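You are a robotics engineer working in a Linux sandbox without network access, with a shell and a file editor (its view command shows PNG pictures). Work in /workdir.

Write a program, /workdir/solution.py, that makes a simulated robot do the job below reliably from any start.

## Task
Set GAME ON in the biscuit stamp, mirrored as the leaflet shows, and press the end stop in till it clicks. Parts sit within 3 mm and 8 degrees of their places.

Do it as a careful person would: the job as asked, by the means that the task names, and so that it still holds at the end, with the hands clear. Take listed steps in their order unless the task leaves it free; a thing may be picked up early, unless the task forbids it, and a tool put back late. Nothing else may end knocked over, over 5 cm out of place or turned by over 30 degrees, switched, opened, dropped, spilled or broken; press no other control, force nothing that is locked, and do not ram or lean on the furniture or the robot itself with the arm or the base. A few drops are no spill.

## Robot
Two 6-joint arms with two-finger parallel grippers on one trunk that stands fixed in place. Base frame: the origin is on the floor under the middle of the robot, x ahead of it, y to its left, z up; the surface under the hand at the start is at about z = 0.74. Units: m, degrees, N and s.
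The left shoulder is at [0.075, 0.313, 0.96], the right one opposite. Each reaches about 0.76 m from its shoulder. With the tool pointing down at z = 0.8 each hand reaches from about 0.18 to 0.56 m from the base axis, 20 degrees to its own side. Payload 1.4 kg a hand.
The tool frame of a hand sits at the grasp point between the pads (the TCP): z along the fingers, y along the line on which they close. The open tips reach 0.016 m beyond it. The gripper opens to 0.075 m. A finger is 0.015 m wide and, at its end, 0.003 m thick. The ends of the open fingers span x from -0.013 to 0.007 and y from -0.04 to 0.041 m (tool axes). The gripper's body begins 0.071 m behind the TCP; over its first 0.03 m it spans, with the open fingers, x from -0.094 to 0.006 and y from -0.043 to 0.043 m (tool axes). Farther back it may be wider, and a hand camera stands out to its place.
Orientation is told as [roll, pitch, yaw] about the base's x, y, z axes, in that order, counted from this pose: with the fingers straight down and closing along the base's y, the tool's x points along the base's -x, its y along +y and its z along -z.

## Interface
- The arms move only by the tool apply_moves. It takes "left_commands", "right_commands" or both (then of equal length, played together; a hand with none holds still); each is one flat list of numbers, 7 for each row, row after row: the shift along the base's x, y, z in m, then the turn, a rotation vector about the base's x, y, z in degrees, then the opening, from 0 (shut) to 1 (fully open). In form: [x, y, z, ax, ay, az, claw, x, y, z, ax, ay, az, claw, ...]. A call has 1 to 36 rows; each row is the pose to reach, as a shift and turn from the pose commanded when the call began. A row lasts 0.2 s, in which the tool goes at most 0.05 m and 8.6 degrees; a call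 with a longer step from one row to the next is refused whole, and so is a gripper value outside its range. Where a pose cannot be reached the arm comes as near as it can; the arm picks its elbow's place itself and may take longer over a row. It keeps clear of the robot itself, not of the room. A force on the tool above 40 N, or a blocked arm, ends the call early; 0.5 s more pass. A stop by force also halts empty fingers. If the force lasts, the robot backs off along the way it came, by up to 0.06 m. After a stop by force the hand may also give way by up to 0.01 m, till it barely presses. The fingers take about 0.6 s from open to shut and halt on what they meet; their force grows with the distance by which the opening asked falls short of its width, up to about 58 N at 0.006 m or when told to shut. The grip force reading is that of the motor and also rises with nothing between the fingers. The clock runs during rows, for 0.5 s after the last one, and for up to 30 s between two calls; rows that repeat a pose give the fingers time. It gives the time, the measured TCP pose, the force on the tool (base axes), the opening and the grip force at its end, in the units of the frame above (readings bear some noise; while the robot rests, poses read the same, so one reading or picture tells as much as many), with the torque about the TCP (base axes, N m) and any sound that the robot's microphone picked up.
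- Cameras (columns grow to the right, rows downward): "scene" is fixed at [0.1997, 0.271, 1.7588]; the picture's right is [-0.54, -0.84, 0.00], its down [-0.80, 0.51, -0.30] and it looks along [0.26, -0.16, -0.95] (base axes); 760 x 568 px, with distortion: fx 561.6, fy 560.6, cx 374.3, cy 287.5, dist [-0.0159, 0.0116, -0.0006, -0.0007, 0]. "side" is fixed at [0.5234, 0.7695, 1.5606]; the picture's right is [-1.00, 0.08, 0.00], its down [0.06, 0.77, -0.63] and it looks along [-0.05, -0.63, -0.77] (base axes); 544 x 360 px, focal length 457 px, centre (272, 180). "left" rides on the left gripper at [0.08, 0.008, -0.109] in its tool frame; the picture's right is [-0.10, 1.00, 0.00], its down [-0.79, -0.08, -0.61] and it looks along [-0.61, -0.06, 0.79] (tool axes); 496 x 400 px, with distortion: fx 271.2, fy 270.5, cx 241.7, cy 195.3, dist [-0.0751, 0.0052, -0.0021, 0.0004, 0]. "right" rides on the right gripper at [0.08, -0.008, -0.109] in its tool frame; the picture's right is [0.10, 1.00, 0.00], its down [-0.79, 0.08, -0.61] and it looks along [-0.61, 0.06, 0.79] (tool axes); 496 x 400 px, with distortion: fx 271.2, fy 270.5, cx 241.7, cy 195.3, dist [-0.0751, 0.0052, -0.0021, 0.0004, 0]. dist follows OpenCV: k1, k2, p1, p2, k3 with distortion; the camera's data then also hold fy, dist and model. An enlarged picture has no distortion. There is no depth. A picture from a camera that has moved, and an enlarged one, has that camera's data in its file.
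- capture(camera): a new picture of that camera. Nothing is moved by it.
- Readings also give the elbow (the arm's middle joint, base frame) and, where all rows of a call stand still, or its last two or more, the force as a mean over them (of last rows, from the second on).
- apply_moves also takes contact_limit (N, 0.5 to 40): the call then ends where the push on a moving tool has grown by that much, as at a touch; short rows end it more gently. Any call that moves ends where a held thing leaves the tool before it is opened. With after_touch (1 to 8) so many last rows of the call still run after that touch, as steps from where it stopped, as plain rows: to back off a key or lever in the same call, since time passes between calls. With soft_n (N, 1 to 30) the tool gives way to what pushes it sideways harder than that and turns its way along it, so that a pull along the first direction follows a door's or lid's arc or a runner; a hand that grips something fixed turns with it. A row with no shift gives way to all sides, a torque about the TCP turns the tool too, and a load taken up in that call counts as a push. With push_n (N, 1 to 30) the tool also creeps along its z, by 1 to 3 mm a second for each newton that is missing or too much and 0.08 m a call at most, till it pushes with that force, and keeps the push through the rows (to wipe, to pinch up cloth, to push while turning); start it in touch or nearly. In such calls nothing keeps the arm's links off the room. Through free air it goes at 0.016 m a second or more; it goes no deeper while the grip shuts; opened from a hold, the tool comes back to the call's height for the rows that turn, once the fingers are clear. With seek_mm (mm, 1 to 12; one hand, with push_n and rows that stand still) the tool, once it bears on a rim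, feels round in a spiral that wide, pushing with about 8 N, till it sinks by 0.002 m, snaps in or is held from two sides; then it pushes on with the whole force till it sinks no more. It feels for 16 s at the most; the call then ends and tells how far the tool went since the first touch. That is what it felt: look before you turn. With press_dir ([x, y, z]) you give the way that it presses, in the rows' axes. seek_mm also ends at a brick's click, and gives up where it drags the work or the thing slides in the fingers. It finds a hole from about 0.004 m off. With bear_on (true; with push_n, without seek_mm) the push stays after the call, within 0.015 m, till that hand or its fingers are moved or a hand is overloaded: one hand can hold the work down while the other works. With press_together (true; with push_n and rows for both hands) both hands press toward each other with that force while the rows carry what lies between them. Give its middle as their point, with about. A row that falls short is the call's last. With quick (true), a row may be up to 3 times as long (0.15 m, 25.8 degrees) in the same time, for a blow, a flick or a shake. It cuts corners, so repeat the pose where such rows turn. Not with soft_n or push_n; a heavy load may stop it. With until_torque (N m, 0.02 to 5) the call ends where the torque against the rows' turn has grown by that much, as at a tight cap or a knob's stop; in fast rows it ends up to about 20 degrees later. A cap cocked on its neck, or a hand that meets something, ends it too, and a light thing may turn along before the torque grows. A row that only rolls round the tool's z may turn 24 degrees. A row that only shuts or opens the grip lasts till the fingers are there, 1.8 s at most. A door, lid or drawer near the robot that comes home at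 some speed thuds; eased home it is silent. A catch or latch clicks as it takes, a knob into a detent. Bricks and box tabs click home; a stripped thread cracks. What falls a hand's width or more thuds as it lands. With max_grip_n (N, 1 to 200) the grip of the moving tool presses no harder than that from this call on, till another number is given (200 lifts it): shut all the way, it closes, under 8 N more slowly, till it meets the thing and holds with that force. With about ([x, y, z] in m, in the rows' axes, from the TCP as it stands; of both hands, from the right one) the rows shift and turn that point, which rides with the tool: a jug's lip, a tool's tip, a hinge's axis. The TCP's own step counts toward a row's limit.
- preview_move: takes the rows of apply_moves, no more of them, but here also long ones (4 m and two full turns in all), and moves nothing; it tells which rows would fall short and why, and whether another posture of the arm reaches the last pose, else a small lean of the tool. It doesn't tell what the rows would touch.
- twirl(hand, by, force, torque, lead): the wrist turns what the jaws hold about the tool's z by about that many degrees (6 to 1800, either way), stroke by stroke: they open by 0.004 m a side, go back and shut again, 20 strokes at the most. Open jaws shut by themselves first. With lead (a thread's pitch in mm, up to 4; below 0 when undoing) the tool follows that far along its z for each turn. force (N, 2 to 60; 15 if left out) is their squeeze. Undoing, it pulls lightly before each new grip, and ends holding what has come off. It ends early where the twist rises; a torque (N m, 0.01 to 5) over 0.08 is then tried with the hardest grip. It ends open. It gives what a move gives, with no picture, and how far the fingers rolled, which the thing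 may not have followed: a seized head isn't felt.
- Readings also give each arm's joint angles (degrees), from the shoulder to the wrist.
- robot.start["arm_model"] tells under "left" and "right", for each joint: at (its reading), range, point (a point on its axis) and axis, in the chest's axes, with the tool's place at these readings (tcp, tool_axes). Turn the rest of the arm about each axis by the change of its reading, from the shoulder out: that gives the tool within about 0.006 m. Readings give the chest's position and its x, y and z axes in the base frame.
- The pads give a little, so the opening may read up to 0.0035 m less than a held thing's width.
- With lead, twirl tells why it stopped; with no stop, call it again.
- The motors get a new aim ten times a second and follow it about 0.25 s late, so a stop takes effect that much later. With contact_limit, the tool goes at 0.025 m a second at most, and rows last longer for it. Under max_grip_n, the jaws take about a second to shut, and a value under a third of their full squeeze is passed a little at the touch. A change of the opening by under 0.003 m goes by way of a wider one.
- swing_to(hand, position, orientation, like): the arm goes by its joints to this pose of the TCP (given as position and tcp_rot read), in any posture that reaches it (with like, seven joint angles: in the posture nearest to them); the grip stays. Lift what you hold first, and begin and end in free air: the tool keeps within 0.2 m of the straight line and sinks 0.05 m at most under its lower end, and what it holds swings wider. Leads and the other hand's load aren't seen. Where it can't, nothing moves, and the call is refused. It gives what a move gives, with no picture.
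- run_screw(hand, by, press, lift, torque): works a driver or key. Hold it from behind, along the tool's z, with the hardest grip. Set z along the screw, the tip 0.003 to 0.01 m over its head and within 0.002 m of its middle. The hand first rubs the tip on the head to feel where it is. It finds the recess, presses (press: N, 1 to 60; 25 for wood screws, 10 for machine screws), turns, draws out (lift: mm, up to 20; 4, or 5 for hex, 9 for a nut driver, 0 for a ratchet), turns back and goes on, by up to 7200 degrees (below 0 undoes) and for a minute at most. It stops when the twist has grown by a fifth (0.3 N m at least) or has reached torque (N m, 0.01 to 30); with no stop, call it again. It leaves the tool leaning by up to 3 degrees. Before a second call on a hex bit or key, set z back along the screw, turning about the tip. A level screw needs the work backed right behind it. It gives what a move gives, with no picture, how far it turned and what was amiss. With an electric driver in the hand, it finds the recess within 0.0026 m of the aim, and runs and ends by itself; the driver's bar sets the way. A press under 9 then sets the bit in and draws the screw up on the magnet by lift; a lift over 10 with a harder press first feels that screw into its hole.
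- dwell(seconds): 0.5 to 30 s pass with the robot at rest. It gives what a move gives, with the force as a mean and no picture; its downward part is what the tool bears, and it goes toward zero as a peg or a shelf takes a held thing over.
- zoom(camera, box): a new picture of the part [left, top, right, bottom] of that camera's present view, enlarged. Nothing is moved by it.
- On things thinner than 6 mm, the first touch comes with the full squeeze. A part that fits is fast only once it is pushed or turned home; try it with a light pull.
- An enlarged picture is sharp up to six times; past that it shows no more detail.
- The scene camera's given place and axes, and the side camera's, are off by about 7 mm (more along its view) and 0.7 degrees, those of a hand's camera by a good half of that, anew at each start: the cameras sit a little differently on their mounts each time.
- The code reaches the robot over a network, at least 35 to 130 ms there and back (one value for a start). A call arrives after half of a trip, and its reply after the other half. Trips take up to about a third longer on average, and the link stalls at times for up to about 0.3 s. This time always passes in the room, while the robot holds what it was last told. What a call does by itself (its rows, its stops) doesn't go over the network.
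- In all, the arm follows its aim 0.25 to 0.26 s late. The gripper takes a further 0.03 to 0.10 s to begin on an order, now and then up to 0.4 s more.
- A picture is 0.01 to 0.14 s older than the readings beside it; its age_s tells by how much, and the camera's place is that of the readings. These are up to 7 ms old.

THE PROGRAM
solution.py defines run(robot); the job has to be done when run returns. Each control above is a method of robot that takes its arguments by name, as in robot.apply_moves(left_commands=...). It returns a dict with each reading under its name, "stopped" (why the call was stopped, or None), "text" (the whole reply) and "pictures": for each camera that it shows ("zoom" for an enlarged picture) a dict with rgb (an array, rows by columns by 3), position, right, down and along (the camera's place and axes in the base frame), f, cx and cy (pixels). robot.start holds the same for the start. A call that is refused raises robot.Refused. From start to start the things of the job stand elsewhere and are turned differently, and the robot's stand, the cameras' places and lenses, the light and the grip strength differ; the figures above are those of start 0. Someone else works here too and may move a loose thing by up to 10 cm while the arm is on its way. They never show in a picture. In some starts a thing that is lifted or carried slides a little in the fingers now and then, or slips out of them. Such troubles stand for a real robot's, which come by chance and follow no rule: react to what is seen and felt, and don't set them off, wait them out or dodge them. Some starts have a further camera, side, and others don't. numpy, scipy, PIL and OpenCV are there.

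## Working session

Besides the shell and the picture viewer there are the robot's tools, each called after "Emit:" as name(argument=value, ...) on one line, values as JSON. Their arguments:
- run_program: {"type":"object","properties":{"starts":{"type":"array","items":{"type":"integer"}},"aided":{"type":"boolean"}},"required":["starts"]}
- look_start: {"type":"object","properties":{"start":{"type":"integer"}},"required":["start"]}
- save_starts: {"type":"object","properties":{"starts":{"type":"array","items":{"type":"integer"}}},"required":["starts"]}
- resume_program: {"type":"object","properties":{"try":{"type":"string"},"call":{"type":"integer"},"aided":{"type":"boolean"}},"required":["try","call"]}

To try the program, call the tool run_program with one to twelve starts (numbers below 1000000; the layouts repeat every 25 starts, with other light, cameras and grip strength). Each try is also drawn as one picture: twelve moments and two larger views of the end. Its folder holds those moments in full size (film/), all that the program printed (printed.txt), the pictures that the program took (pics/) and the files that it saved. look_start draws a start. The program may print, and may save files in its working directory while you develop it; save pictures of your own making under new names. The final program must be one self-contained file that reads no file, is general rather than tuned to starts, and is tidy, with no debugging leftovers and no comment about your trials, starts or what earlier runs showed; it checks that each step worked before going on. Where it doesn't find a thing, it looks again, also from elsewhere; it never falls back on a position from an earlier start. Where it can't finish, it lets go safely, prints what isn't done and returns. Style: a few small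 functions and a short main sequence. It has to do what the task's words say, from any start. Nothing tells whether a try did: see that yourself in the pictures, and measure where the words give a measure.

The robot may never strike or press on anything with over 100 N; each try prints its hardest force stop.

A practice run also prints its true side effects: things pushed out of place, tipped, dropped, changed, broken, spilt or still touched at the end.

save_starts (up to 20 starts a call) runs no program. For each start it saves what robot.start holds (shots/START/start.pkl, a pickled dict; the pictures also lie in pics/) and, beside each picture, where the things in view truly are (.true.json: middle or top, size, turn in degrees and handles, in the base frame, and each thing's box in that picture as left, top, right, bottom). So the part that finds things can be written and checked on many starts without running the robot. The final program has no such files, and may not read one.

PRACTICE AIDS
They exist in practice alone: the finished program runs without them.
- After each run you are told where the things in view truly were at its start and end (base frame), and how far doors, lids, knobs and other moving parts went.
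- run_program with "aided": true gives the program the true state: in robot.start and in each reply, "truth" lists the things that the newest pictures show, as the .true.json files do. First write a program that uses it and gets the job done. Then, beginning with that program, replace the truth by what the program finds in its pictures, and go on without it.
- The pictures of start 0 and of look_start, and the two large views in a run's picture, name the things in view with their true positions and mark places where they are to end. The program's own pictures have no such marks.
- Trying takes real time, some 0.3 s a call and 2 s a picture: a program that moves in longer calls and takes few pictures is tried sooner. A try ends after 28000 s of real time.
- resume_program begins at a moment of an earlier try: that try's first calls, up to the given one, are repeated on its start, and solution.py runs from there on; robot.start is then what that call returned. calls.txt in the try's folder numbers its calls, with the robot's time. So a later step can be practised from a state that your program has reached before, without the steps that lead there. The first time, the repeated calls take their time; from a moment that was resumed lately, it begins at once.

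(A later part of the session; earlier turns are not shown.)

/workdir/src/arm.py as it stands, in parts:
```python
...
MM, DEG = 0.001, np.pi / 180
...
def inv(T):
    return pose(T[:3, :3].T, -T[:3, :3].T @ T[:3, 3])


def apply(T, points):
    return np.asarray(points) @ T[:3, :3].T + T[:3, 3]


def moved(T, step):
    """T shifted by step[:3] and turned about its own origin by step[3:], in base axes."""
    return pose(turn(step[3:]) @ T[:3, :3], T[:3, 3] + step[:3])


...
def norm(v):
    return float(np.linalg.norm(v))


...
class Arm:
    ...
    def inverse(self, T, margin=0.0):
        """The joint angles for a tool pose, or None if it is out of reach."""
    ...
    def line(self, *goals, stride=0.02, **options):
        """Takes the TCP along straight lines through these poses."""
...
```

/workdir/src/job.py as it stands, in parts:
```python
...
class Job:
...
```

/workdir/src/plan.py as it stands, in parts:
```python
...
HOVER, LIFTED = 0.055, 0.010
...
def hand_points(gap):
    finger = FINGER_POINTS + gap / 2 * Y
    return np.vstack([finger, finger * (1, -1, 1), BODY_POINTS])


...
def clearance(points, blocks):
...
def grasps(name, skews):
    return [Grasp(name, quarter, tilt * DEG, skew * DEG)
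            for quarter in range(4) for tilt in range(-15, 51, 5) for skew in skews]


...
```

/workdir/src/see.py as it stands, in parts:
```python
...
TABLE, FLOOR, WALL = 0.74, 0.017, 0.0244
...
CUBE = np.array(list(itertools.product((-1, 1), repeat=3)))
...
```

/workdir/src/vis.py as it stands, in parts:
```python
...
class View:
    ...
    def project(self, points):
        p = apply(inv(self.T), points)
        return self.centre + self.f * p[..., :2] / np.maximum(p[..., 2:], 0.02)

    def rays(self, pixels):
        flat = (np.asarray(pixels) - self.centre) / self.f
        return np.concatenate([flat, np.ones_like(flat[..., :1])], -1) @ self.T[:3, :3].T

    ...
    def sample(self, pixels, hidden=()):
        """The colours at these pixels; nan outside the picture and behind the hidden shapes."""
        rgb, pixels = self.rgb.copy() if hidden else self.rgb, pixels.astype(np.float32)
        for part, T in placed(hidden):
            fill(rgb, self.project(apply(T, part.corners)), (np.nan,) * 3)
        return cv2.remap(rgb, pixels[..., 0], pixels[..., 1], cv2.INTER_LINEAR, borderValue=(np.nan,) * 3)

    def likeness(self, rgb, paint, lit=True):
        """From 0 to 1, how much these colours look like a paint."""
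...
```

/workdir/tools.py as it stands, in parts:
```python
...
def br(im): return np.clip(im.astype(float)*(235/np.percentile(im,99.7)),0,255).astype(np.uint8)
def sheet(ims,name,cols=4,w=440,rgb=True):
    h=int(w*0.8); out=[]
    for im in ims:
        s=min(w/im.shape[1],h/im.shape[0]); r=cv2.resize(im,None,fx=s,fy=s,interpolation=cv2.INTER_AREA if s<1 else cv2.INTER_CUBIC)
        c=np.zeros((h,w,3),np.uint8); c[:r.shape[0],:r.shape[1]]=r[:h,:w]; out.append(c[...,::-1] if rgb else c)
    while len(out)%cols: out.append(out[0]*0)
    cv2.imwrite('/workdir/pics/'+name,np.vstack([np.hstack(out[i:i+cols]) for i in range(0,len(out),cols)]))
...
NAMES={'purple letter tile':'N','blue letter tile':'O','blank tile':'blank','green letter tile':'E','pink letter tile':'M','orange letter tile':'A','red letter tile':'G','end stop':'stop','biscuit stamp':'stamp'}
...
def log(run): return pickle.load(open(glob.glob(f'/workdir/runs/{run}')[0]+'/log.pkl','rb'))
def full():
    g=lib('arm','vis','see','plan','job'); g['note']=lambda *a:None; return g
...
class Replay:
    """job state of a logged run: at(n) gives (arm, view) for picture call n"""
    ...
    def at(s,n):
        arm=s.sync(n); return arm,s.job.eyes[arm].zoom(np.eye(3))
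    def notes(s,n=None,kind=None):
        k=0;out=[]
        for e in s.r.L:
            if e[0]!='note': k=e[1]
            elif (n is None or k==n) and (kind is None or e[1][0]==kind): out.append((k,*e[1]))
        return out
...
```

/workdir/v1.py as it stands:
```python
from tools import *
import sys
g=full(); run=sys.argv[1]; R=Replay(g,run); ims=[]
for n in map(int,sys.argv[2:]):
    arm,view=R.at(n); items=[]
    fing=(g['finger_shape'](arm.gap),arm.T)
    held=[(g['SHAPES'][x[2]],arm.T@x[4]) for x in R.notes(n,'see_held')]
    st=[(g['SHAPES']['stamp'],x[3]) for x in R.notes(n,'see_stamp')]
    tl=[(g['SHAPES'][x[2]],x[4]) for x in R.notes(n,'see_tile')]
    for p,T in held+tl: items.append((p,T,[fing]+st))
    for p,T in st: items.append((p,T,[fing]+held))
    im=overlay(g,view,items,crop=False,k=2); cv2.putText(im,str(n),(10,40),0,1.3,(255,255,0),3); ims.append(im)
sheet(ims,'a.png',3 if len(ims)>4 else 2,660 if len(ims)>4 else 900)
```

View /workdir/pics/a.png

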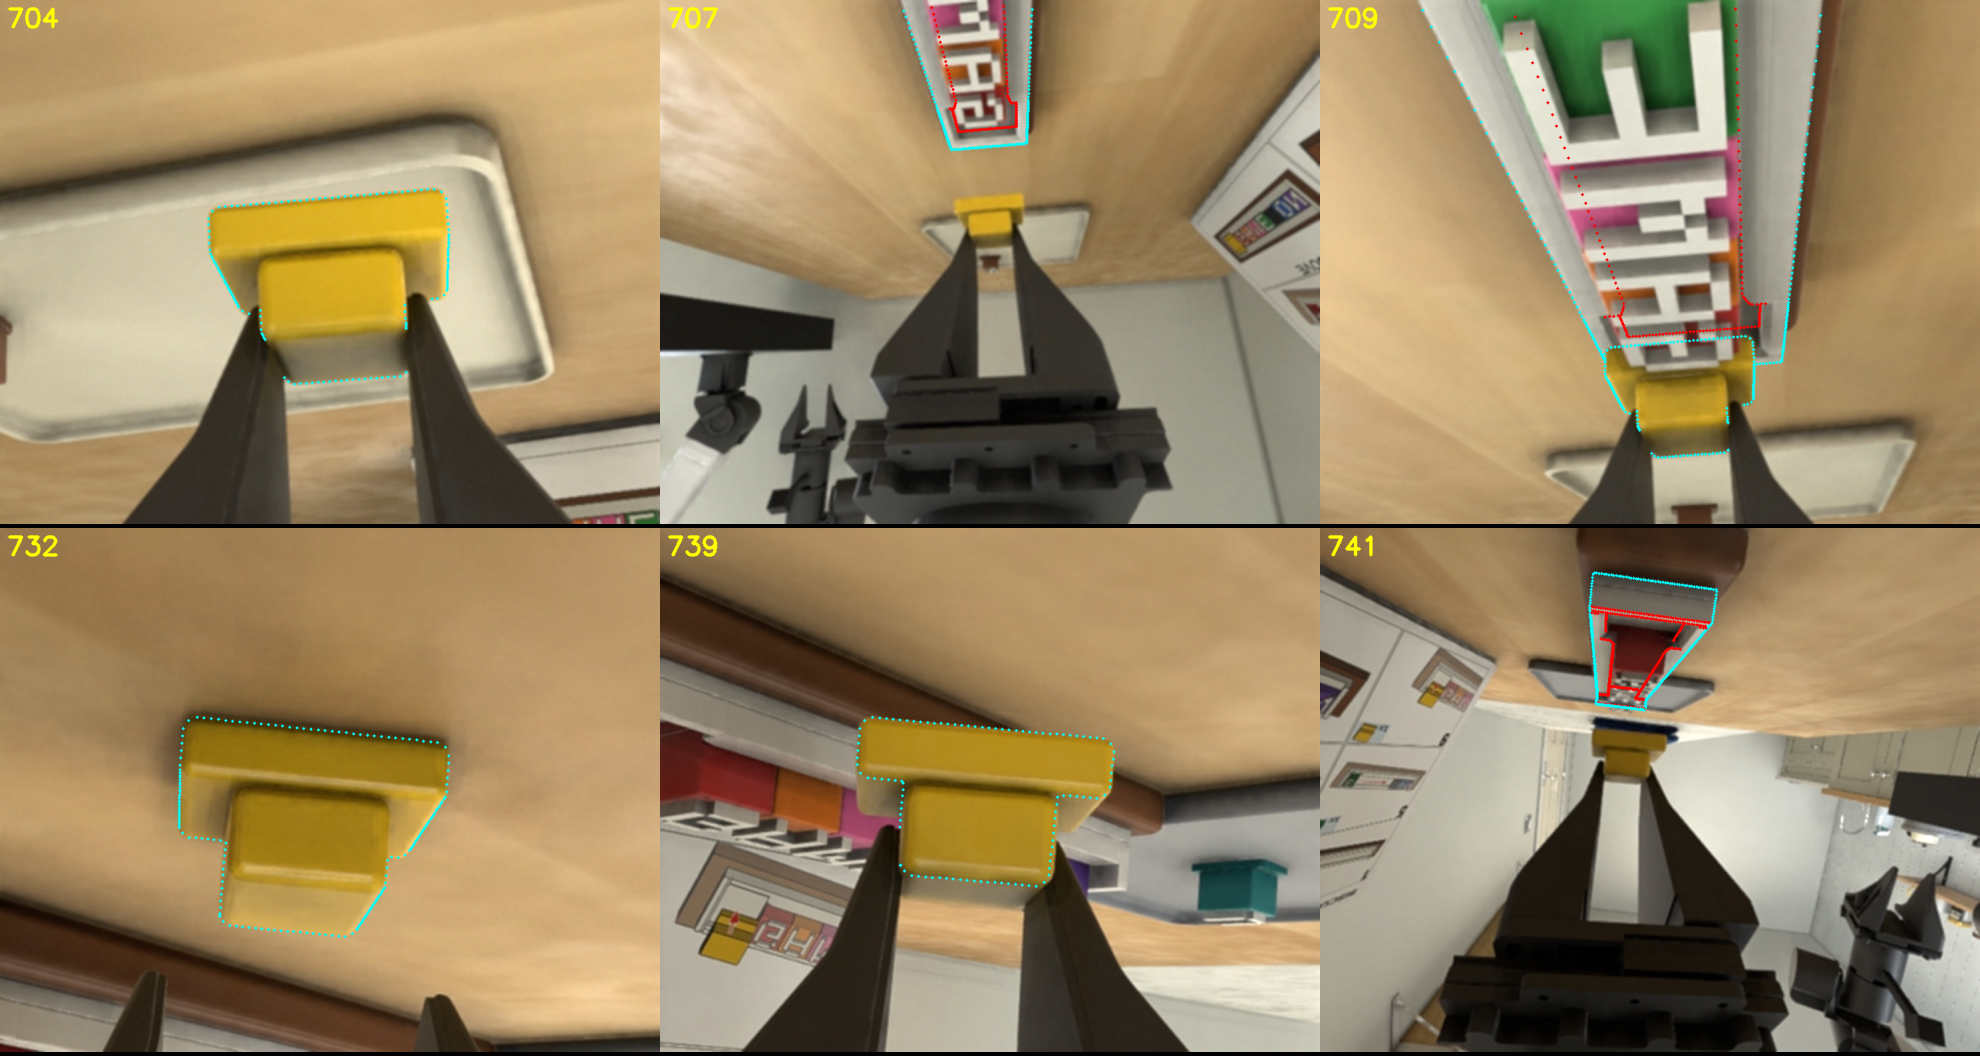

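```bash
cd /workdir; export OMP_NUM_THREADS=1; cat t4.py; python3 - <<'E'
from tools import *
for d in sorted(glob.glob('runs/0*')):
    run=d[5:]
    if not os.path.exists(d+'/log.pkl'): continue
    try: L=log(run)
    except Exception as e: continue
    last={}; out=[]
    for e in L:
        if e[0]=='note': continue
        for t in e[3].get('truth',[]) or []:
            c=np.array(t['centre'])
            if t['name'] in last:
                p,n,yw,z0=last[t['name']]
                if np.linalg.norm(c-p)>0.02 and abs(c[2]-p[2])<0.005 and t['foot_top_z'][0]<0.746: out.append('%s %d..%d %s->%s dyaw %.0f'%(NAMES.get(t['name'],t['name']),n,e[1],(p[:2]*1000).round(),(c[:2]*1000).round(),t['yaw']-yw))
            last[t['name']]=(c,e[1],t['yaw'],t['foot_top_z'][0])
    if out: print(run,len([e for e in L if e[0]!='note']),out)
E
```

```text
from tools import *
import time,json,glob,sys
g=lib('arm','vis','see','plan','job'); g['note']=lambda *a:None; globals().update(g)
class R: pass
for s in range(12):
    r=R(); r.start=pickle.load(open(f'shots/{s}/start.pkl','rb')); job=Job(r)
    th={}
    for f in glob.glob(f'shots/{s}/pics/*.true.json'):
        for t in json.load(open(f))['things']: th[NAMES.get(t['name'],t['name'])]=pose(turn(t['yaw']*DEG*Z),[*t['centre'][:2],t['foot_top_z'][0]])
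    job.stamp=th['stamp']; job.view=job.fixed[0].wide; out=[]; t0=time.time()
    for k,n in enumerate(ORDER):
        if n not in th: continue
        job.tile=th[n]; job.blocks=stamp_blocks(job.stamp,k)+[(T,(0,0),.025,.017) for m,T in th.items() if m in ORDER[k+1:] or 'letter' in m]
        rec=[]; g['note']=lambda *a:rec.append(a)
        try:
            arm,gr,T=job.plan(n); out.append(f"{n}:{arm.hand[0]}{'x' if gr.endwise else 'y'}{np.arccos(-gr.T[2,2])/DEG:.0f}{'' if over_channel(job.stamp,T) else '*'}({rec[-1][2]:.1f})")
        except Setback as e: out.append(n+':FAIL')
    print(s,' '.join(out),round(time.time()-t0))Traceback (most recent call last):
  File "<stdin>", line 9, in <module>
KeyError: 0
```

```bash
cd /workdir; export OMP_NUM_THREADS=1; cat > mv.py <<'E'
from tools import *
import sys
for d in sorted(glob.glob('runs/'+(sys.argv[1] if len(sys.argv)>1 else '0')+'*')):
    run=d[5:]
    if not os.path.exists(d+'/log.pkl'): continue
    L=log(run)
    if not isinstance(L,list) or not isinstance(L[0],tuple): continue
    last={}; out=[]
    for e in L:
        if e[0]=='note' or len(e)<4: continue
        for t in e[3].get('truth',[]) or []:
            c=np.array(t['centre'])
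            if t['name'] in last:
                p,n,yw,z0=last[t['name']]
                if np.linalg.norm(c-p)>0.02 and abs(c[2]-p[2])<0.005 and t['foot_top_z'][0]<0.746: out.append('%s %d..%d %s->%s dyaw %.0f'%(NAMES.get(t['name'],t['name']),n,e[1],(p[:2]*1000).round(),(c[:2]*1000).round(),t['yaw']-yw))
            last[t['name']]=(c,e[1],t['yaw'],t['foot_top_z'][0])
    print(run,len([e for e in L if e[0]!='note']),out)
E
python3 mv.py; python3 t4.py
```

```text
008_start1 154 []
008_start4 47 []
009_start10 35 []
009_start7 95 []
010_start25 381 ['blank 205..206 [364.  -8.]->[416.  74.] dyaw 2', 'stamp 240..241 [542.  80.]->[513.  91.] dyaw 6']
010_start26 322 ['stamp 84..85 [408.  91.]->[382.  91.] dyaw 1', 'stamp 101..102 [380.  91.]->[356.  90.] dyaw 0']
010_start30 564 []
010_start32 383 []
011_start25 766 ['N 11..12 [360.  64.]->[341.  20.] dyaw -2', 'N 12..13 [341.  20.]->[326. -15.] dyaw 1']
011_start26 453 []
011_start30 288 []
011_start32 561 []
0 N:lx30(2.9) O:lx30(2.9) blank:ly35*(9.8) E:lx30(2.9) M:ly25*(5.9) A:lx30(2.9) G:lx10*(5.1) stop:ry35(5.8) 5
1 N:ry10(0.8) O:ly0(0.3) blank:lx30(4.3) E:ry25(2.3) M:ly0(0.3) A:ry10(0.7) G:ly10(0.5) stop:rx35*(6.5) 2
2 N:lx20(1.8) O:lx30(3.4) blank:ly20(1.3) E:lx15*(3.2) M:ly30*(5.6) A:lx25(2.1) G:ly15(0.9) stop:ry0*(2.7) 4
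3 N:rx35(7.6) O:lx0*(2.8) blank:ry25(2.0) E:ry30(3.1) M:rx15(1.1) A:ry0*(2.8) G:ly0*(2.8) stop:ry15(0.7) 4
4 N:rx15(1.4) O:ry0(0.4) blank:ly0*(2.4) E:rx30(3.1) M:lx0*(2.4) A:rx5(0.7) G:ly0*(2.4) stop:ry5(0.5) 4
5 N:ry25(2.1) O:ly15(0.9) blank:lx15(2.6) E:ly50*(18.1) M:ly35(5.4) A:rx10(0.8) G:ly15(0.9) stop:ry25(2.0) 3
6 N:ly30(3.9) O:ly20(1.2) blank:ly20(1.2) E:rx0*(2.4) M:ly15(1.2) A:ry30(2.3) G:ry25(1.7) stop:ry15(0.7) 2
7 N:ly25(1.9) O:ly25(1.9) blank:lx30(4.1) E:ry15*(3.7) M:ly5*(3.4) A:rx0*(3.2) G:ly25(1.9) stop:ry25(1.5) 4
8 N:ly10(0.5) O:ly20(4.1) blank:ly25(1.7) E:rx15(1.3) M:ly5(3.3) A:ry35(4.6) G:lx30(4.2) stop:ly15(0.8) 2
9 N:rx30(2.9) O:lx30(3.0) blank:ly30(2.6) E:lx30(3.0) M:lx30(3.6) A:ry30(4.3) G:lx20(1.5) stop:ly20(1.3) 1
10 N:ry0(0.3) O:ly30(2.5) blank:lx15(2.6) E:ry5(0.4) M:ly30(2.8) A:ry10(0.5) G:lx0(0.6) stop:ry0(0.5) 2
11 N:rx25(2.9) O:ly10(0.9) blank:ly10(0.5) E:ry0(0.3) M:ry0(0.3) A:rx35*(4.9) G:ly0*(2.3) stop:ry15(0.7) 3
```

```bash
cd /workdir; export OMP_NUM_THREADS=1; cat > c2.py <<'E'
from tools import *
g=full(); MM=.001
D={}
for run in ('011_start25','011_start26','011_start32','011_start30'):
    R=Replay(g,run)
    for x in R.notes(None,'see_tile')+R.notes(None,'see_held')[::2]:
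        if x[3]<.55: continue
        arm,view=R.at(x[0]); T=x[4] if x[1]=='see_tile' else arm.T@x[4]; parts=g['SHAPES'][x[2]]
        o=view.project(g['apply'](T,g['CUBE']*[.012,.015,.011]+[0,0,.011])); lo,hi=o.min(0),o.max(0)
        px=np.random.rand(500,2)*(hi-lo)+lo
        pcs=g['placed']([(parts,T),(g['finger_shape'](arm.gap),arm.T)])
        H=[g['first_hits'](view,pcs,px+d) for d in ((0,0),(4,0),(-4,0),(0,4),(0,-4))]
        ok=np.all([(h[1]==H[0][1])&(abs(h[2]-H[0][2])<.1) for h in H],0)&(H[0][1]>=0)&(H[0][1]<2)
        rgb=view.sample(px[None])[0]; ray=view.rays(px); c=np.abs(ray@T[:3,2])/np.linalg.norm(ray,axis=1)
        for k in np.flatnonzero(ok&np.isfinite(rgb[:,0])):
            key='side' if H[0][2][k]<.5 else 'top%.2f'%(np.ceil(min(c[k],.74)/.15)*.15)
            D.setdefault((x[2],key),[]).append(np.r_[g['hue'](rgb[k])-view.cast,rgb[k].mean(),view.likeness(rgb[k],x[2])])
for k in sorted(D):
    W=np.array(D[k]); 
    if len(W)>15: print(k,len(W),*np.percentile(W[:,:3],[10,50,90],axis=0).T,'like %.2f'%W[:,3].mean())
E
python3 c2.py
```

```text
('A', 'side') 413 [0.65 0.71 0.74] [1.43 1.57 1.74] [0.47 0.64 0.69] like 0.99
('A', 'top0.75') 296 [0.59 0.68 0.78] [0.64 1.05 1.35] [0.25 0.47 0.64] like 0.88
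('E', 'side') 1480 [-0.83 -0.74 -0.52] [0.72 0.85 0.97] [0.32 0.46 0.64] like 1.00
('E', 'top0.60') 71 [-1.08 -0.4  -0.21] [0.28 0.47 0.92] [0.28 0.45 0.59] like 0.86
('E', 'top0.75') 427 [-0.87 -0.67 -0.21] [0.35 0.62 0.83] [0.25 0.4  0.63] like 0.90
('G', 'side') 498 [1.23 1.34 1.45] [0.18 0.33 0.4 ] [0.43 0.5  0.69] like 1.00
('G', 'top0.75') 245 [1.04 1.19 1.58] [0.09 0.12 0.18] [0.26 0.39 0.52] like 1.00
('M', 'side') 1560 [0.75 0.83 0.88] [-0.38 -0.3  -0.24] [0.58 0.8  1.  ] like 1.00
('M', 'top0.60') 74 [0.33 0.49 0.9 ] [-0.41 -0.15 -0.07] [0.56 0.72 1.14] like 0.94
('M', 'top0.75') 504 [0.48 0.75 0.89] [-0.4  -0.32 -0.08] [0.4  0.65 0.91] like 0.93
('N', 'side') 1699 [0.34 0.4  0.45] [-0.68 -0.61 -0.51] [0.44 0.59 0.81] like 1.00
('N', 'top0.60') 103 [0.15 0.22 0.42] [-0.77 -0.37 -0.28] [0.35 0.51 0.72] like 0.98
('N', 'top0.75') 376 [0.03 0.31 0.42] [-0.74 -0.55 -0.01] [0.27 0.46 0.93] like 0.88
('O', 'side') 1352 [-0.61 -0.53 -0.34] [-0.47 -0.43 -0.36] [0.45 0.58 0.75] like 0.99
('O', 'top0.45') 24 [-0.24 -0.18 -0.07] [-0.27 -0.22 -0.09] [0.31 0.38 0.44] like 0.86
('O', 'top0.60') 66 [-0.82 -0.35 -0.29] [-0.53 -0.35 -0.32] [0.37 0.54 0.8 ] like 1.00
('O', 'top0.75') 471 [-0.68 -0.49 -0.01] [-0.5  -0.43  0.04] [0.32 0.54 0.82] like 0.86
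('blank', 'side') 2300 [-0.04  0.05  0.13] [-0.01  0.09  0.22] [0.13 0.23 0.35] like 0.98
('blank', 'top0.45') 289 [-0.04 -0.01  0.01] [0.06 0.08 0.12] [0.23 0.33 0.43] like 0.94
('blank', 'top0.60') 755 [-0.04 -0.01  0.02] [0.02 0.05 0.09] [0.22 0.32 0.45] like 0.95
('blank', 'top0.75') 1272 [-0.04 -0.01  0.02] [-0.01  0.03  0.07] [0.17 0.35 0.51] like 0.88
('stop', 'side') 852 [0.21 0.22 0.24] [1.35 1.62 1.81] [0.58 0.73 0.93] like 1.00
('stop', 'top0.30') 93 [0.08 0.16 0.17] [0.28 0.61 0.68] [0.65 1.02 1.1 ] like 0.07
('stop', 'top0.45') 144 [0.16 0.18 0.2 ] [0.66 0.78 0.97] [0.7  1.06 1.11] like 0.82
('stop', 'top0.60') 65 [0.18 0.19 0.2 ] [0.88 1.06 1.08] [0.83 1.15 1.17] like 1.00
```

```bash
cd /workdir; export OMP_NUM_THREADS=1; cat f3.py | head -30; python3 lg.py 011_start26 168 212 miss see_stamp see_held plan; python3 lg.py 011_start30 10 30 miss see_stamp see_held plan;  python3 lg.py 011_start32 125 150 miss see_stamp see_held plan; python3 lg.py 011_start32 205 215
```

```text
from tools import *
g=full(); rows=[]
for ri,run in enumerate(['011_start25','011_start26','011_start30','011_start32']):
    R=Fake(run); arms={h:g['Arm'](R,h) for h in('left','right')}; prev={}
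    for e in R.L:
        if e[0]=='apply_moves': call=e
        if e[0]=='note' and e[1][0]=='aim':
            _,h,aim,q,n=e[1]
            c=np.array(call[2][h+'_commands']).reshape(-1,7); rest=len(c)>2 and np.allclose(c[-1],c[-2])
            if h in prev and rest:
                T,ax,pts=arms[h].frames(q); rad=np.array([np.cos(q[0]),np.sin(q[0]),0])
                rows.append([ri,h=='left',*np.degrees(q-prev[h][1]),*np.degrees(aim-q),*[(p-pts[1])@rad for p in (pts[2],pts[3],T[:3,3])],T[2,3],*np.degrees(aim-prev[h][0]),n])
            prev[h]=(aim,q)
A=np.array(rows,float); np.save('fr.npy',A)
for j in (0,1,2,3,4,5):
  for r,hand in ((0,1),(1,1),(1,0),(2,0),(3,1)):
    line=f'j{j} run{r} {"RL"[hand]}'
    for s in (1,-1):
        m=(A[:,0]==r)&(A[:,1]==hand)&(A[:,2+j]*s>0.3)&(np.sign(A[:,8+j])==s)&(A[:,17]<0.85)
        x=[A[:,15],A[:,15],A[:,15]-A[:,14],A[:,16]-A[:,15],A[:,15],A[:,15]][j][m]; y=A[m,8+j]*s
        if len(x)<6: continue
        p=np.polyfit(x,y,1); line+=f' | {"+-"[s<0]} n={len(x):3d} q10/50/90 {np.percentile(y,[10,50,90]).round(2)}'+(f' slope {p[0]:5.1f} sd {np.std(y-np.polyval(p,x)):.2f}' if j==1 else '')
    print(line)
169 see_stamp 0.89 <405.3 83.4 741.1|2.2 0.4 -178.9>
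171 see_stamp 0.95 <404.6 84.5 741.2|2.2 0.6 -178.9>
178 see_stamp 0.89 <405.7 86.5 741.1|2.3 0.7 -178.5>
180 see_stamp 0.94 <405.9 86.6 740.9|2.1 0.6 -178.6>
182 see_stamp 0.97 <406.3 86.2 740.4|2.0 0.7 -178.6>
184 see_stamp 0.92 <406.6 86.0 740.2|2.3 0.4 -178.7>
195 plan E 2.32 right <5.2 -0.0 27.0|180.0 30.0 -0.0> 0.00 <329.2 81.2 758.7|-1.6 -0.6 179.8> True
206 see_held E 0.50 <7.0 0.1 23.8|180.0 29.8 0.1> [-2.1 0.1 -2.1 -0.0 -0.2 0.1]
208 see_stamp 0.95 <405.6 93.6 741.2|-2.1 -1.5 178.8>
210 see_stamp 0.92 <407.9 90.4 739.4|-1.9 -1.4 178.5>
210 see_held E 0.59 <7.0 0.1 23.8|180.0 29.8 0.1> [-0.0 -0.0 0.0 0.0 0.0 0.0]
210 miss [2.5 -1.6 21.7 0.2 -0.5 0.3] 22.72
11 plan N 2.39 right <3.6 -0.0 25.5|180.0 25.0 -0.0> 0.00 <406.5 -63.2 757.8|0.6 0.2 177.0> True
25 see_held N 0.75 <6.5 0.0 23.7|180.0 24.7 0.0> [-1.1 0.0 -0.9 -0.0 -0.3 0.0]
27 see_stamp 0.93 <483.3 -57.8 742.6|1.4 0.7 176.9>
29 see_stamp 0.93 <483.9 -59.3 741.7|1.7 0.9 176.9>
29 see_held N 0.75 <6.5 0.0 23.7|180.0 24.7 0.0> [-0.0 0.0 0.0 0.0 0.0 0.0]
29 miss [3.6 1.2 18.5 0.1 -0.9 -0.1] 19.47
132 plan blank 4.72 left <0.0 5.6 25.4|180.0 30.0 90.0> 0.00 <504.9 -15.4 757.1|-1.4 -0.7 7.1> True
146 see_held blank 0.79 <6.3 -0.2 23.0|-150.7 -0.0 90.0> [-1.6 -0.2 -1.8 0.0 -0.7 0.0]
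148 see_stamp 0.85 <558.8 -17.3 746.7|1.9 1.7 -172.7>
150 see_stamp 0.92 <558.1 -17.4 746.0|1.6 1.7 -172.5>
150 see_held blank 0.79 <6.3 -0.2 23.0|-150.7 -0.0 90.0> [-0.0 -0.0 -0.0 0.0 0.0 0.0]
150 miss [-2.9 0.2 25.2 0.5 0.3 0.0] 26.16
210 see_stamp 0.97 <554.2 0.7 741.0|-3.2 0.1 -170.8>
210 pushed [-2.6 3.8 -1.1 0.1 -0.1 -0.1] [-4.8 -3.9 1.2] [-1.7 5.5 1.1]
212 see_stamp 0.91 <555.0 -0.3 741.7|-3.1 0.2 -170.6>
212 pushed [-1.5 0.2 -1.2 -0.1 -0.1 -0.0] [-5.1 -3.5 1.2] [-2.3 6.5 1.8]
214 see_stamp 0.34 <541.0 -3.8 742.4|-2.9 0.3 -170.6>
214 SETBACK blank the stamp is not where it was seen
```

```bash
cd /workdir; export OMP_NUM_THREADS=1; python3 - <<'E'
from tools import *
g=full(); inv=g['inv']
for run in ('011_start25','011_start26','011_start32','011_start30'):
    L=[e[1] for e in log(run) if e[0]=='note' and e[1][0] in('plan','closing','see_held','gap')]
    for i,e in enumerate(L):
        if e[0]=='gap' and i+1<len(L) and L[i+1][0]=='see_held':
            c=L[i-1]; h=L[i+1]; tip=lambda T: (g['apply'](inv(T),g['TIP']*.001)[:,2].min()*1000)
            pl=[x for x in L[:i] if x[0]=='plan'][-1]
            print(run[-2:],h[1],pl[3][0],'tilt %.0f'%np.degrees(np.arccos(-pl[4][2,2])),'gap %.1f/%.0f'%e[1:],'tip closing %.1f seen %.1f'%(tip(c[1]),tip(h[3])),'share %.2f'%h[2])
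E
python3 v1.py 011_start32 210 212 214 146
```

```text
25 N l tilt 30 gap 19.3/20 tip closing 10.1 seen 11.2 share 0.81
25 O l tilt 30 gap 19.5/20 tip closing 9.8 seen 9.4 share 0.72
25 blank l tilt 35 gap 21.3/22 tip closing 10.1 seen 7.8 share 0.80
25 blank l tilt 30 gap 19.4/20 tip closing 10.3 seen 10.2 share 0.76
25 E l tilt 30 gap 19.6/20 tip closing 9.1 seen 8.7 share 0.79
25 M l tilt 20 gap 19.5/20 tip closing 9.2 seen 9.1 share 0.95
25 M l tilt 30 gap 19.1/20 tip closing 10.4 seen 10.4 share 0.88
25 A r tilt 15 gap 21.5/22 tip closing 9.3 seen 7.3 share 0.47
25 A l tilt 25 gap 19.4/20 tip closing 10.4 seen 9.1 share 0.71
25 G l tilt 15 gap 19.4/20 tip closing 10.6 seen 10.3 share 0.82
25 G l tilt 25 gap 19.4/20 tip closing 9.0 seen 8.3 share 0.77
25 stop l tilt 40 gap 17.3/18 tip closing 10.2 seen 10.3 share 0.63
25 stop r tilt 50 gap 16.9/18 tip closing 9.6 seen 13.2 share 0.74
26 N r tilt 10 gap 21.6/22 tip closing 9.1 seen 9.8 share 0.78
26 O l tilt 0 gap 21.4/22 tip closing 11.0 seen 11.2 share 0.95
26 blank l tilt 30 gap 19.2/20 tip closing 9.1 seen 9.4 share 0.73
26 E r tilt 30 gap 21.6/22 tip closing 10.1 seen 7.3 share 0.50
26 E l tilt 0 gap 21.4/22 tip closing 9.0 seen 9.0 share 0.82
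26 M l tilt 0 gap 21.7/22 tip closing 10.0 seen 9.5 share 0.90
32 N l tilt 25 gap 21.7/22 tip closing 9.1 seen 9.3 share 0.72
32 O l tilt 25 gap 21.4/22 tip closing 10.3 seen 10.2 share 0.74
32 blank l tilt 30 gap 19.6/20 tip closing 8.5 seen 6.2 share 0.79
32 blank r tilt 20 gap 21.7/22 tip closing 10.8 seen 10.0 share 0.63
32 E r tilt 15 gap 21.5/22 tip closing 11.0 seen 10.5 share 0.74
32 E r tilt 20 gap 21.3/22 tip closing 9.2 seen 8.2 share 0.82
32 M l tilt 0 gap 21.4/22 tip closing 10.0 seen 9.1 share 0.86
32 M r tilt 20 gap 21.3/22 tip closing 9.8 seen 10.8 share 0.90
32 A r tilt 0 gap 19.6/20 tip closing 9.3 seen 9.5 share 0.53
30 N r tilt 25 gap 21.7/22 tip closing 8.4 seen 7.2 share 0.75
30 N r tilt 5 gap 21.7/22 tip closing 9.5 seen 8.4 share 0.87
30 O l tilt 15 gap 21.6/22 tip closing 10.8 seen 10.4 share 0.85
30 blank l tilt 20 gap 19.4/20 tip closing 9.0 seen 8.8 share 0.76
```

View /workdir/pics/a.png

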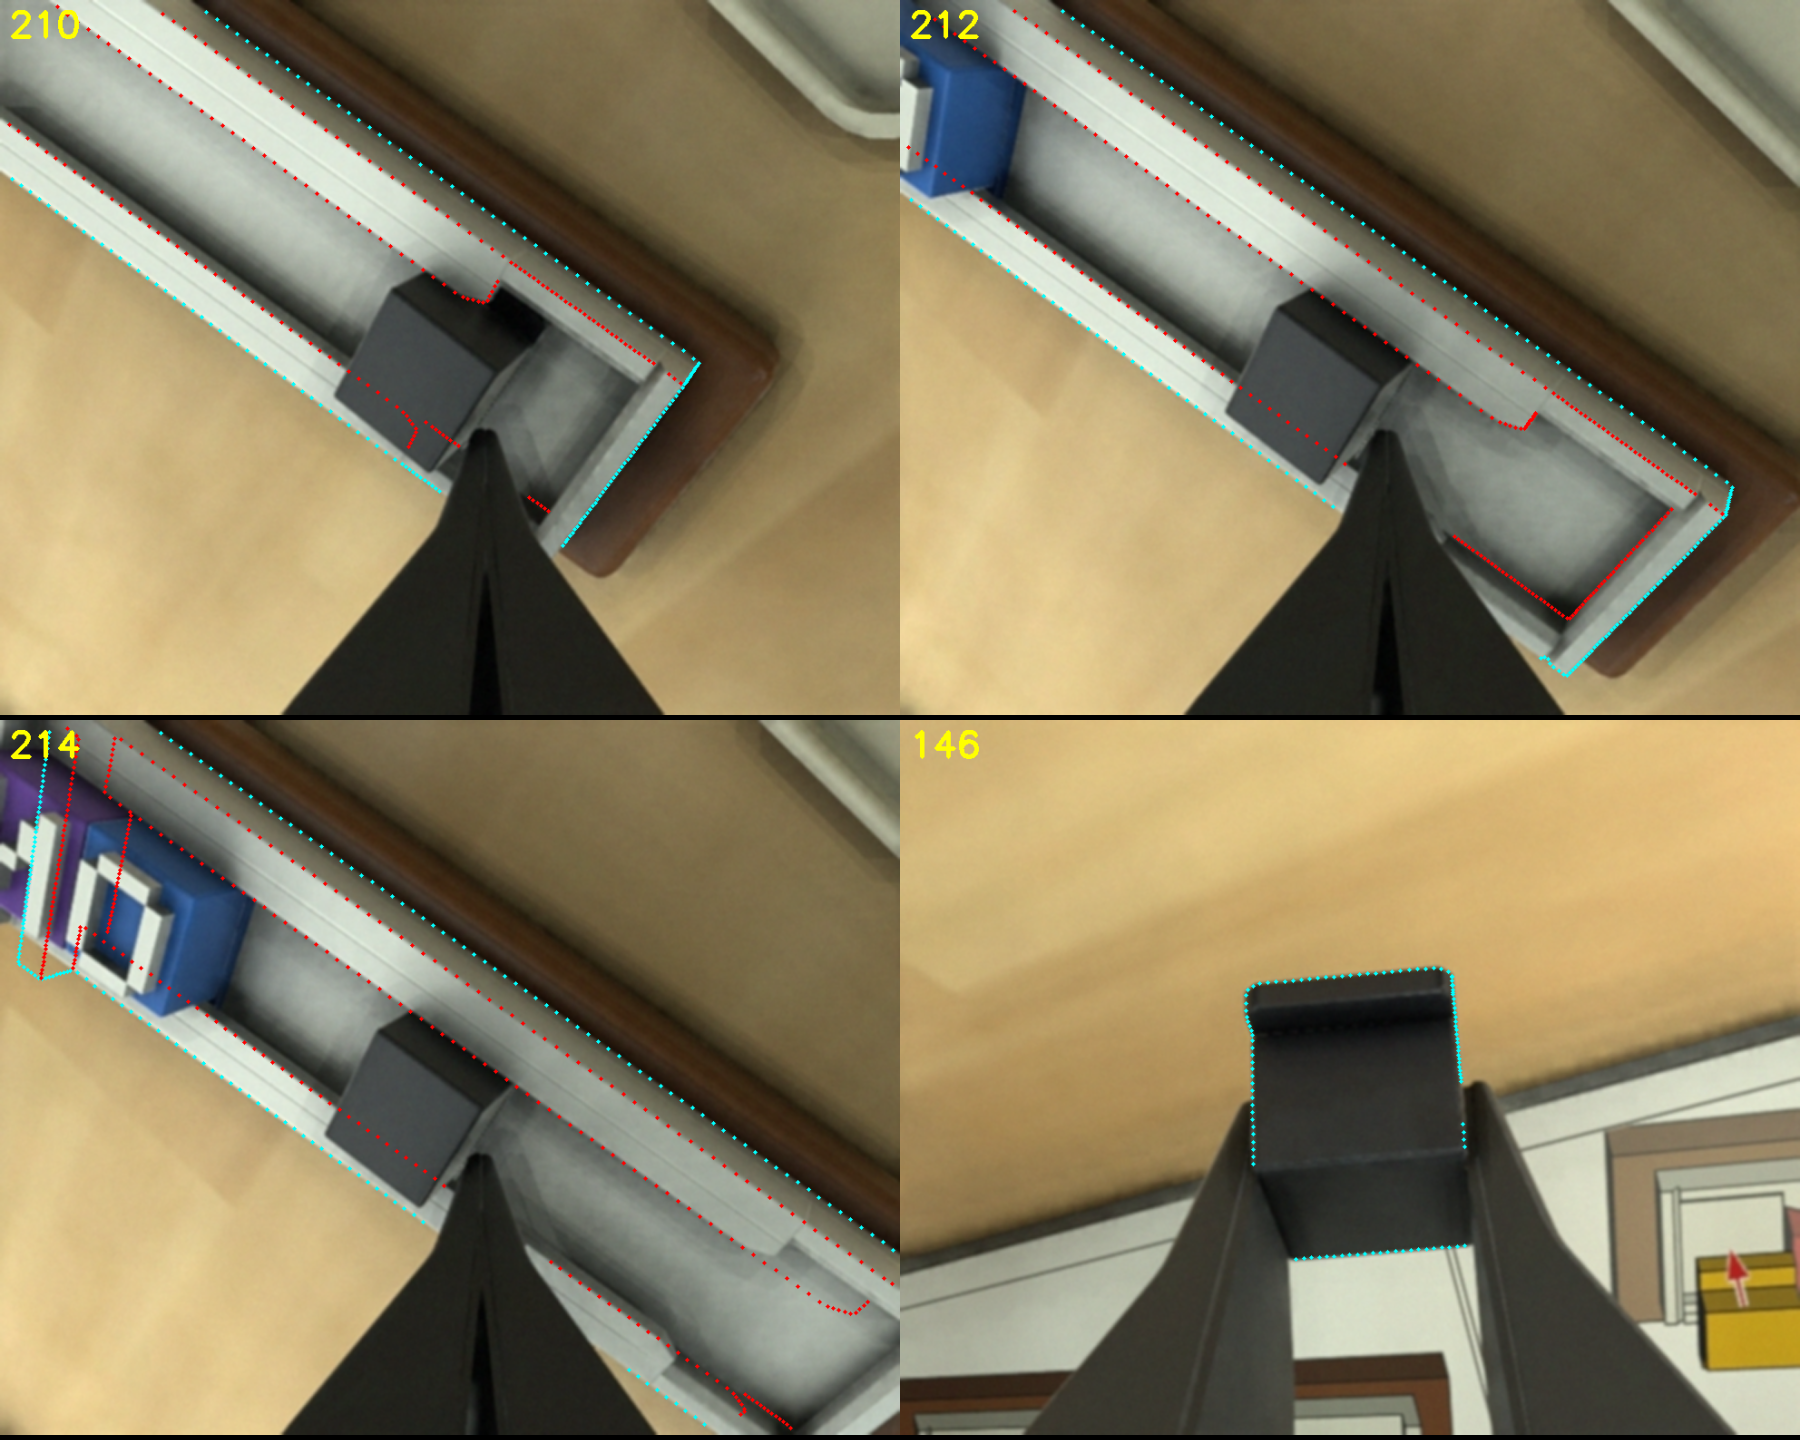

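```bash
cd /workdir; export OMP_NUM_THREADS=1; python3 - <<'E'
from tools import *
g=full(); globals().update(g)
R=Replay(g,'011_start30'); job=R.job
x=R.notes(251,'survey')[0]; stamp,tile,blocks=x[3:6]
print([ (b[0][:2,3]*1000).round() for b in blocks[4:]])
am=R.r.start['arm_model']['left']; print([j['range'] for j in am['joints']] if 'joints' in am else am)
for arm in job.arms:
  for sh in (np.zeros(3),np.array([.008,-.008,.014])):
    why={}
    for gr in grasps('E',(-45,-30,-15,0,15,30,45)):
        T=tile@gr.T
        J=[arm.inverse(moved(T,np.r_[sh+h*Z,0,0,0]),2*DEG) for h in (0,HOVER)]
        if J[0] is None or J[1] is None: continue
        pts=apply(T,hand_points(gr.opening)); free=clearance(pts,blocks); tb=pts[:,2].min()-TABLE
        ahead=np.max(pts[:,0]-0.45*(pts[:,2]-TABLE))-max(.61,T[0,3]+.015)
        print(arm.hand,sh[0],'tilt %.0f skew %.0f'%(np.arccos(-T[2,2])/DEG,gr.skew/DEG),np.degrees(J[0]).round(),'free %.1f table %.1f ahead %.1f'%(free*1e3,tb*1e3,ahead*1e3))
E
cp shots/5/pics/000_scene.png pics/a.png
```

```text
[array([544., 186.]), array([738.,  64.]), array([590.,  38.]), array([ 524., -268.]), array([440., 290.]), array([ 612., -250.]), array([738., 140.]), array([540., 192.]), array([ 514., -336.])]
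{'at': [42.5, 14.29, 0.0, 80.19, 85.09, 89.95, 41.92], 'range': [[-148.0, 173.0], [-88.0, 118.0], [0.0, 0.0], [2.0, 175.0], [-88.0, 88.0], [2.0, 178.0], [-118.0, 118.0]], 'point': [[0.06, 0.3, -0.0409], [0.0747, 0.2865, 0.0], [0.0747, 0.2865, 0.0], [0.1228, 0.2424, 0.2558], [0.3063, 0.0742, 0.2965], [0.3359, 0.0472, 0.2228], [0.3069, 0.0737, 0.1872]], 'axis': [[0.0, 0.0, -1.0], [0.6756, 0.7372, 0.0], [0.0, 0.0, 0.0], [0.6756, 0.7372, 0.0], [0.6756, 0.7372, 0.0], [0.7372, -0.6756, 0.0075], [-0.0049, 0.0057, 1.0]], 'slides': [False, False, False, False, False, False, False], 'tcp': [0.2636, 0.0734, 0.056], 'tool_axes': [[-0.9999, 0.0102, -0.005], [0.0102, 0.9999, -0.0056], [0.0049, -0.0057, -1.0]]}
left 0.0 tilt 50 skew 15 [-22.  75. -43. -78. -21. -18.] free 0.8 table 0.8 ahead 4.1
left 0.0 tilt 50 skew 30 [-25.  71. -35. -85.  -8.  -6.] free 1.0 table 1.0 ahead 3.8
left 0.0 tilt 50 skew 45 [-28.  71. -35. -86.   6.   6.] free 1.2 table 1.2 ahead 0.7
left 0.0 tilt 50 skew -45 [-28.  71. -35. -86.   6.   6.] free 1.2 table 1.2 ahead 1.0
left 0.0 tilt 50 skew -30 [-30.  74. -42. -79.  19.  18.] free 1.4 table 1.4 ahead -5.3
left 0.008 tilt 50 skew 30 [-25.  73. -43. -80.  -7.  -6.] free 1.0 table 1.0 ahead 3.8
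left 0.008 tilt 50 skew 45 [-28.  73. -42. -80.   6.   6.] free 1.2 table 1.2 ahead 0.7
left 0.008 tilt 50 skew -45 [-28.  73. -42. -80.   6.   6.] free 1.2 table 1.2 ahead 1.0
right 0.0 tilt 50 skew -15 [ 30.  74. -42. -80. -15. -13.] free 0.0 table 1.6 ahead -3.4
right 0.0 tilt 50 skew 0 [ 27.  72. -38. -84.  -2.  -1.] free 0.0 table 1.7 ahead -0.0
right 0.0 tilt 50 skew 15 [ 25.  73. -41. -81.  12.  11.] free 0.0 table 1.9 ahead 3.9
right 0.008 tilt 50 skew -15 [ 29.  74. -45. -77. -14. -12.] free 0.0 table 1.6 ahead -3.4
right 0.008 tilt 50 skew 0 [ 26.  72. -40. -81.  -1.  -0.] free 0.0 table 1.7 ahead -0.0
right 0.008 tilt 50 skew 15 [ 24.  73. -44. -78.  13.  11.] free 0.0 table 1.9 ahead 3.9
```

View /workdir/pics/a.png

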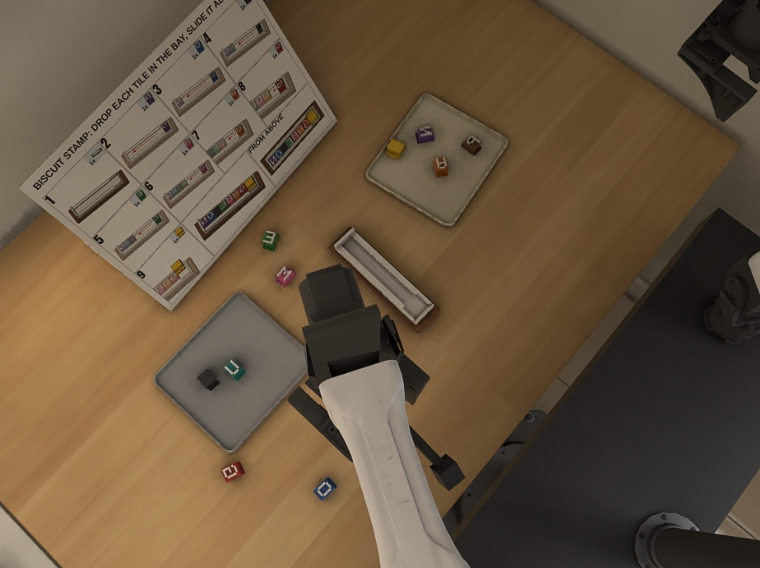

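```bash
cd /workdir; export OMP_NUM_THREADS=1; python3 - <<'E'
from tools import *
g=full(); globals().update(g)
class R: pass
ims=[]
for s in (0,2,3,5,6,8,9):
    r=R(); r.start=pickle.load(open(f'shots/{s}/start.pkl','rb')); job=Job(r)
    for cam in job.fixed+list(job.eyes.values()):
        for arm in job.arms:
            if cam.arm is arm: continue
            v=cam.wide; c=job.eyes[arm].wide.T; 
            if apply(inv(v.T),c[:3,3])[2]<.05: continue
            p=v.project(c[:3,3]); H,W=v.rgb.shape[:2]
            if not(40<p[0]<W-40 and 40<p[1]<H-40): continue
            k=6; x0,y0=int(p[0]-40),int(p[1]-35)
            im=cv2.resize(br(np.sqrt(v.rgb[max(y0,0):y0+70,x0:x0+80])),None,fx=k,fy=k,interpolation=cv2.INTER_CUBIC)
            for P,col in ((apply(arm.T,(CUBE*(22,28,22)+(80,0,-109))*MM),(255,0,0)),(apply(c,(CUBE*(21,21,12)+(0,0,-12))*MM),(0,255,255))):
                uv=((v.project(P)-(x0,y0)+.5)*k).astype(int)
                for i in range(8):
                    for j in range(i):
                        if (CUBE[i]!=CUBE[j]).sum()==1: cv2.line(im,tuple(map(int,uv[i])),tuple(map(int,uv[j])),col,1)
            cv2.putText(im,f'{s} {cam.name} {arm.hand}',(5,20),0,.7,(255,255,0),2); ims.append(im)
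print(len(ims)); sheet(ims[:12],'a.png',4,480)
E
```

```text
18
```

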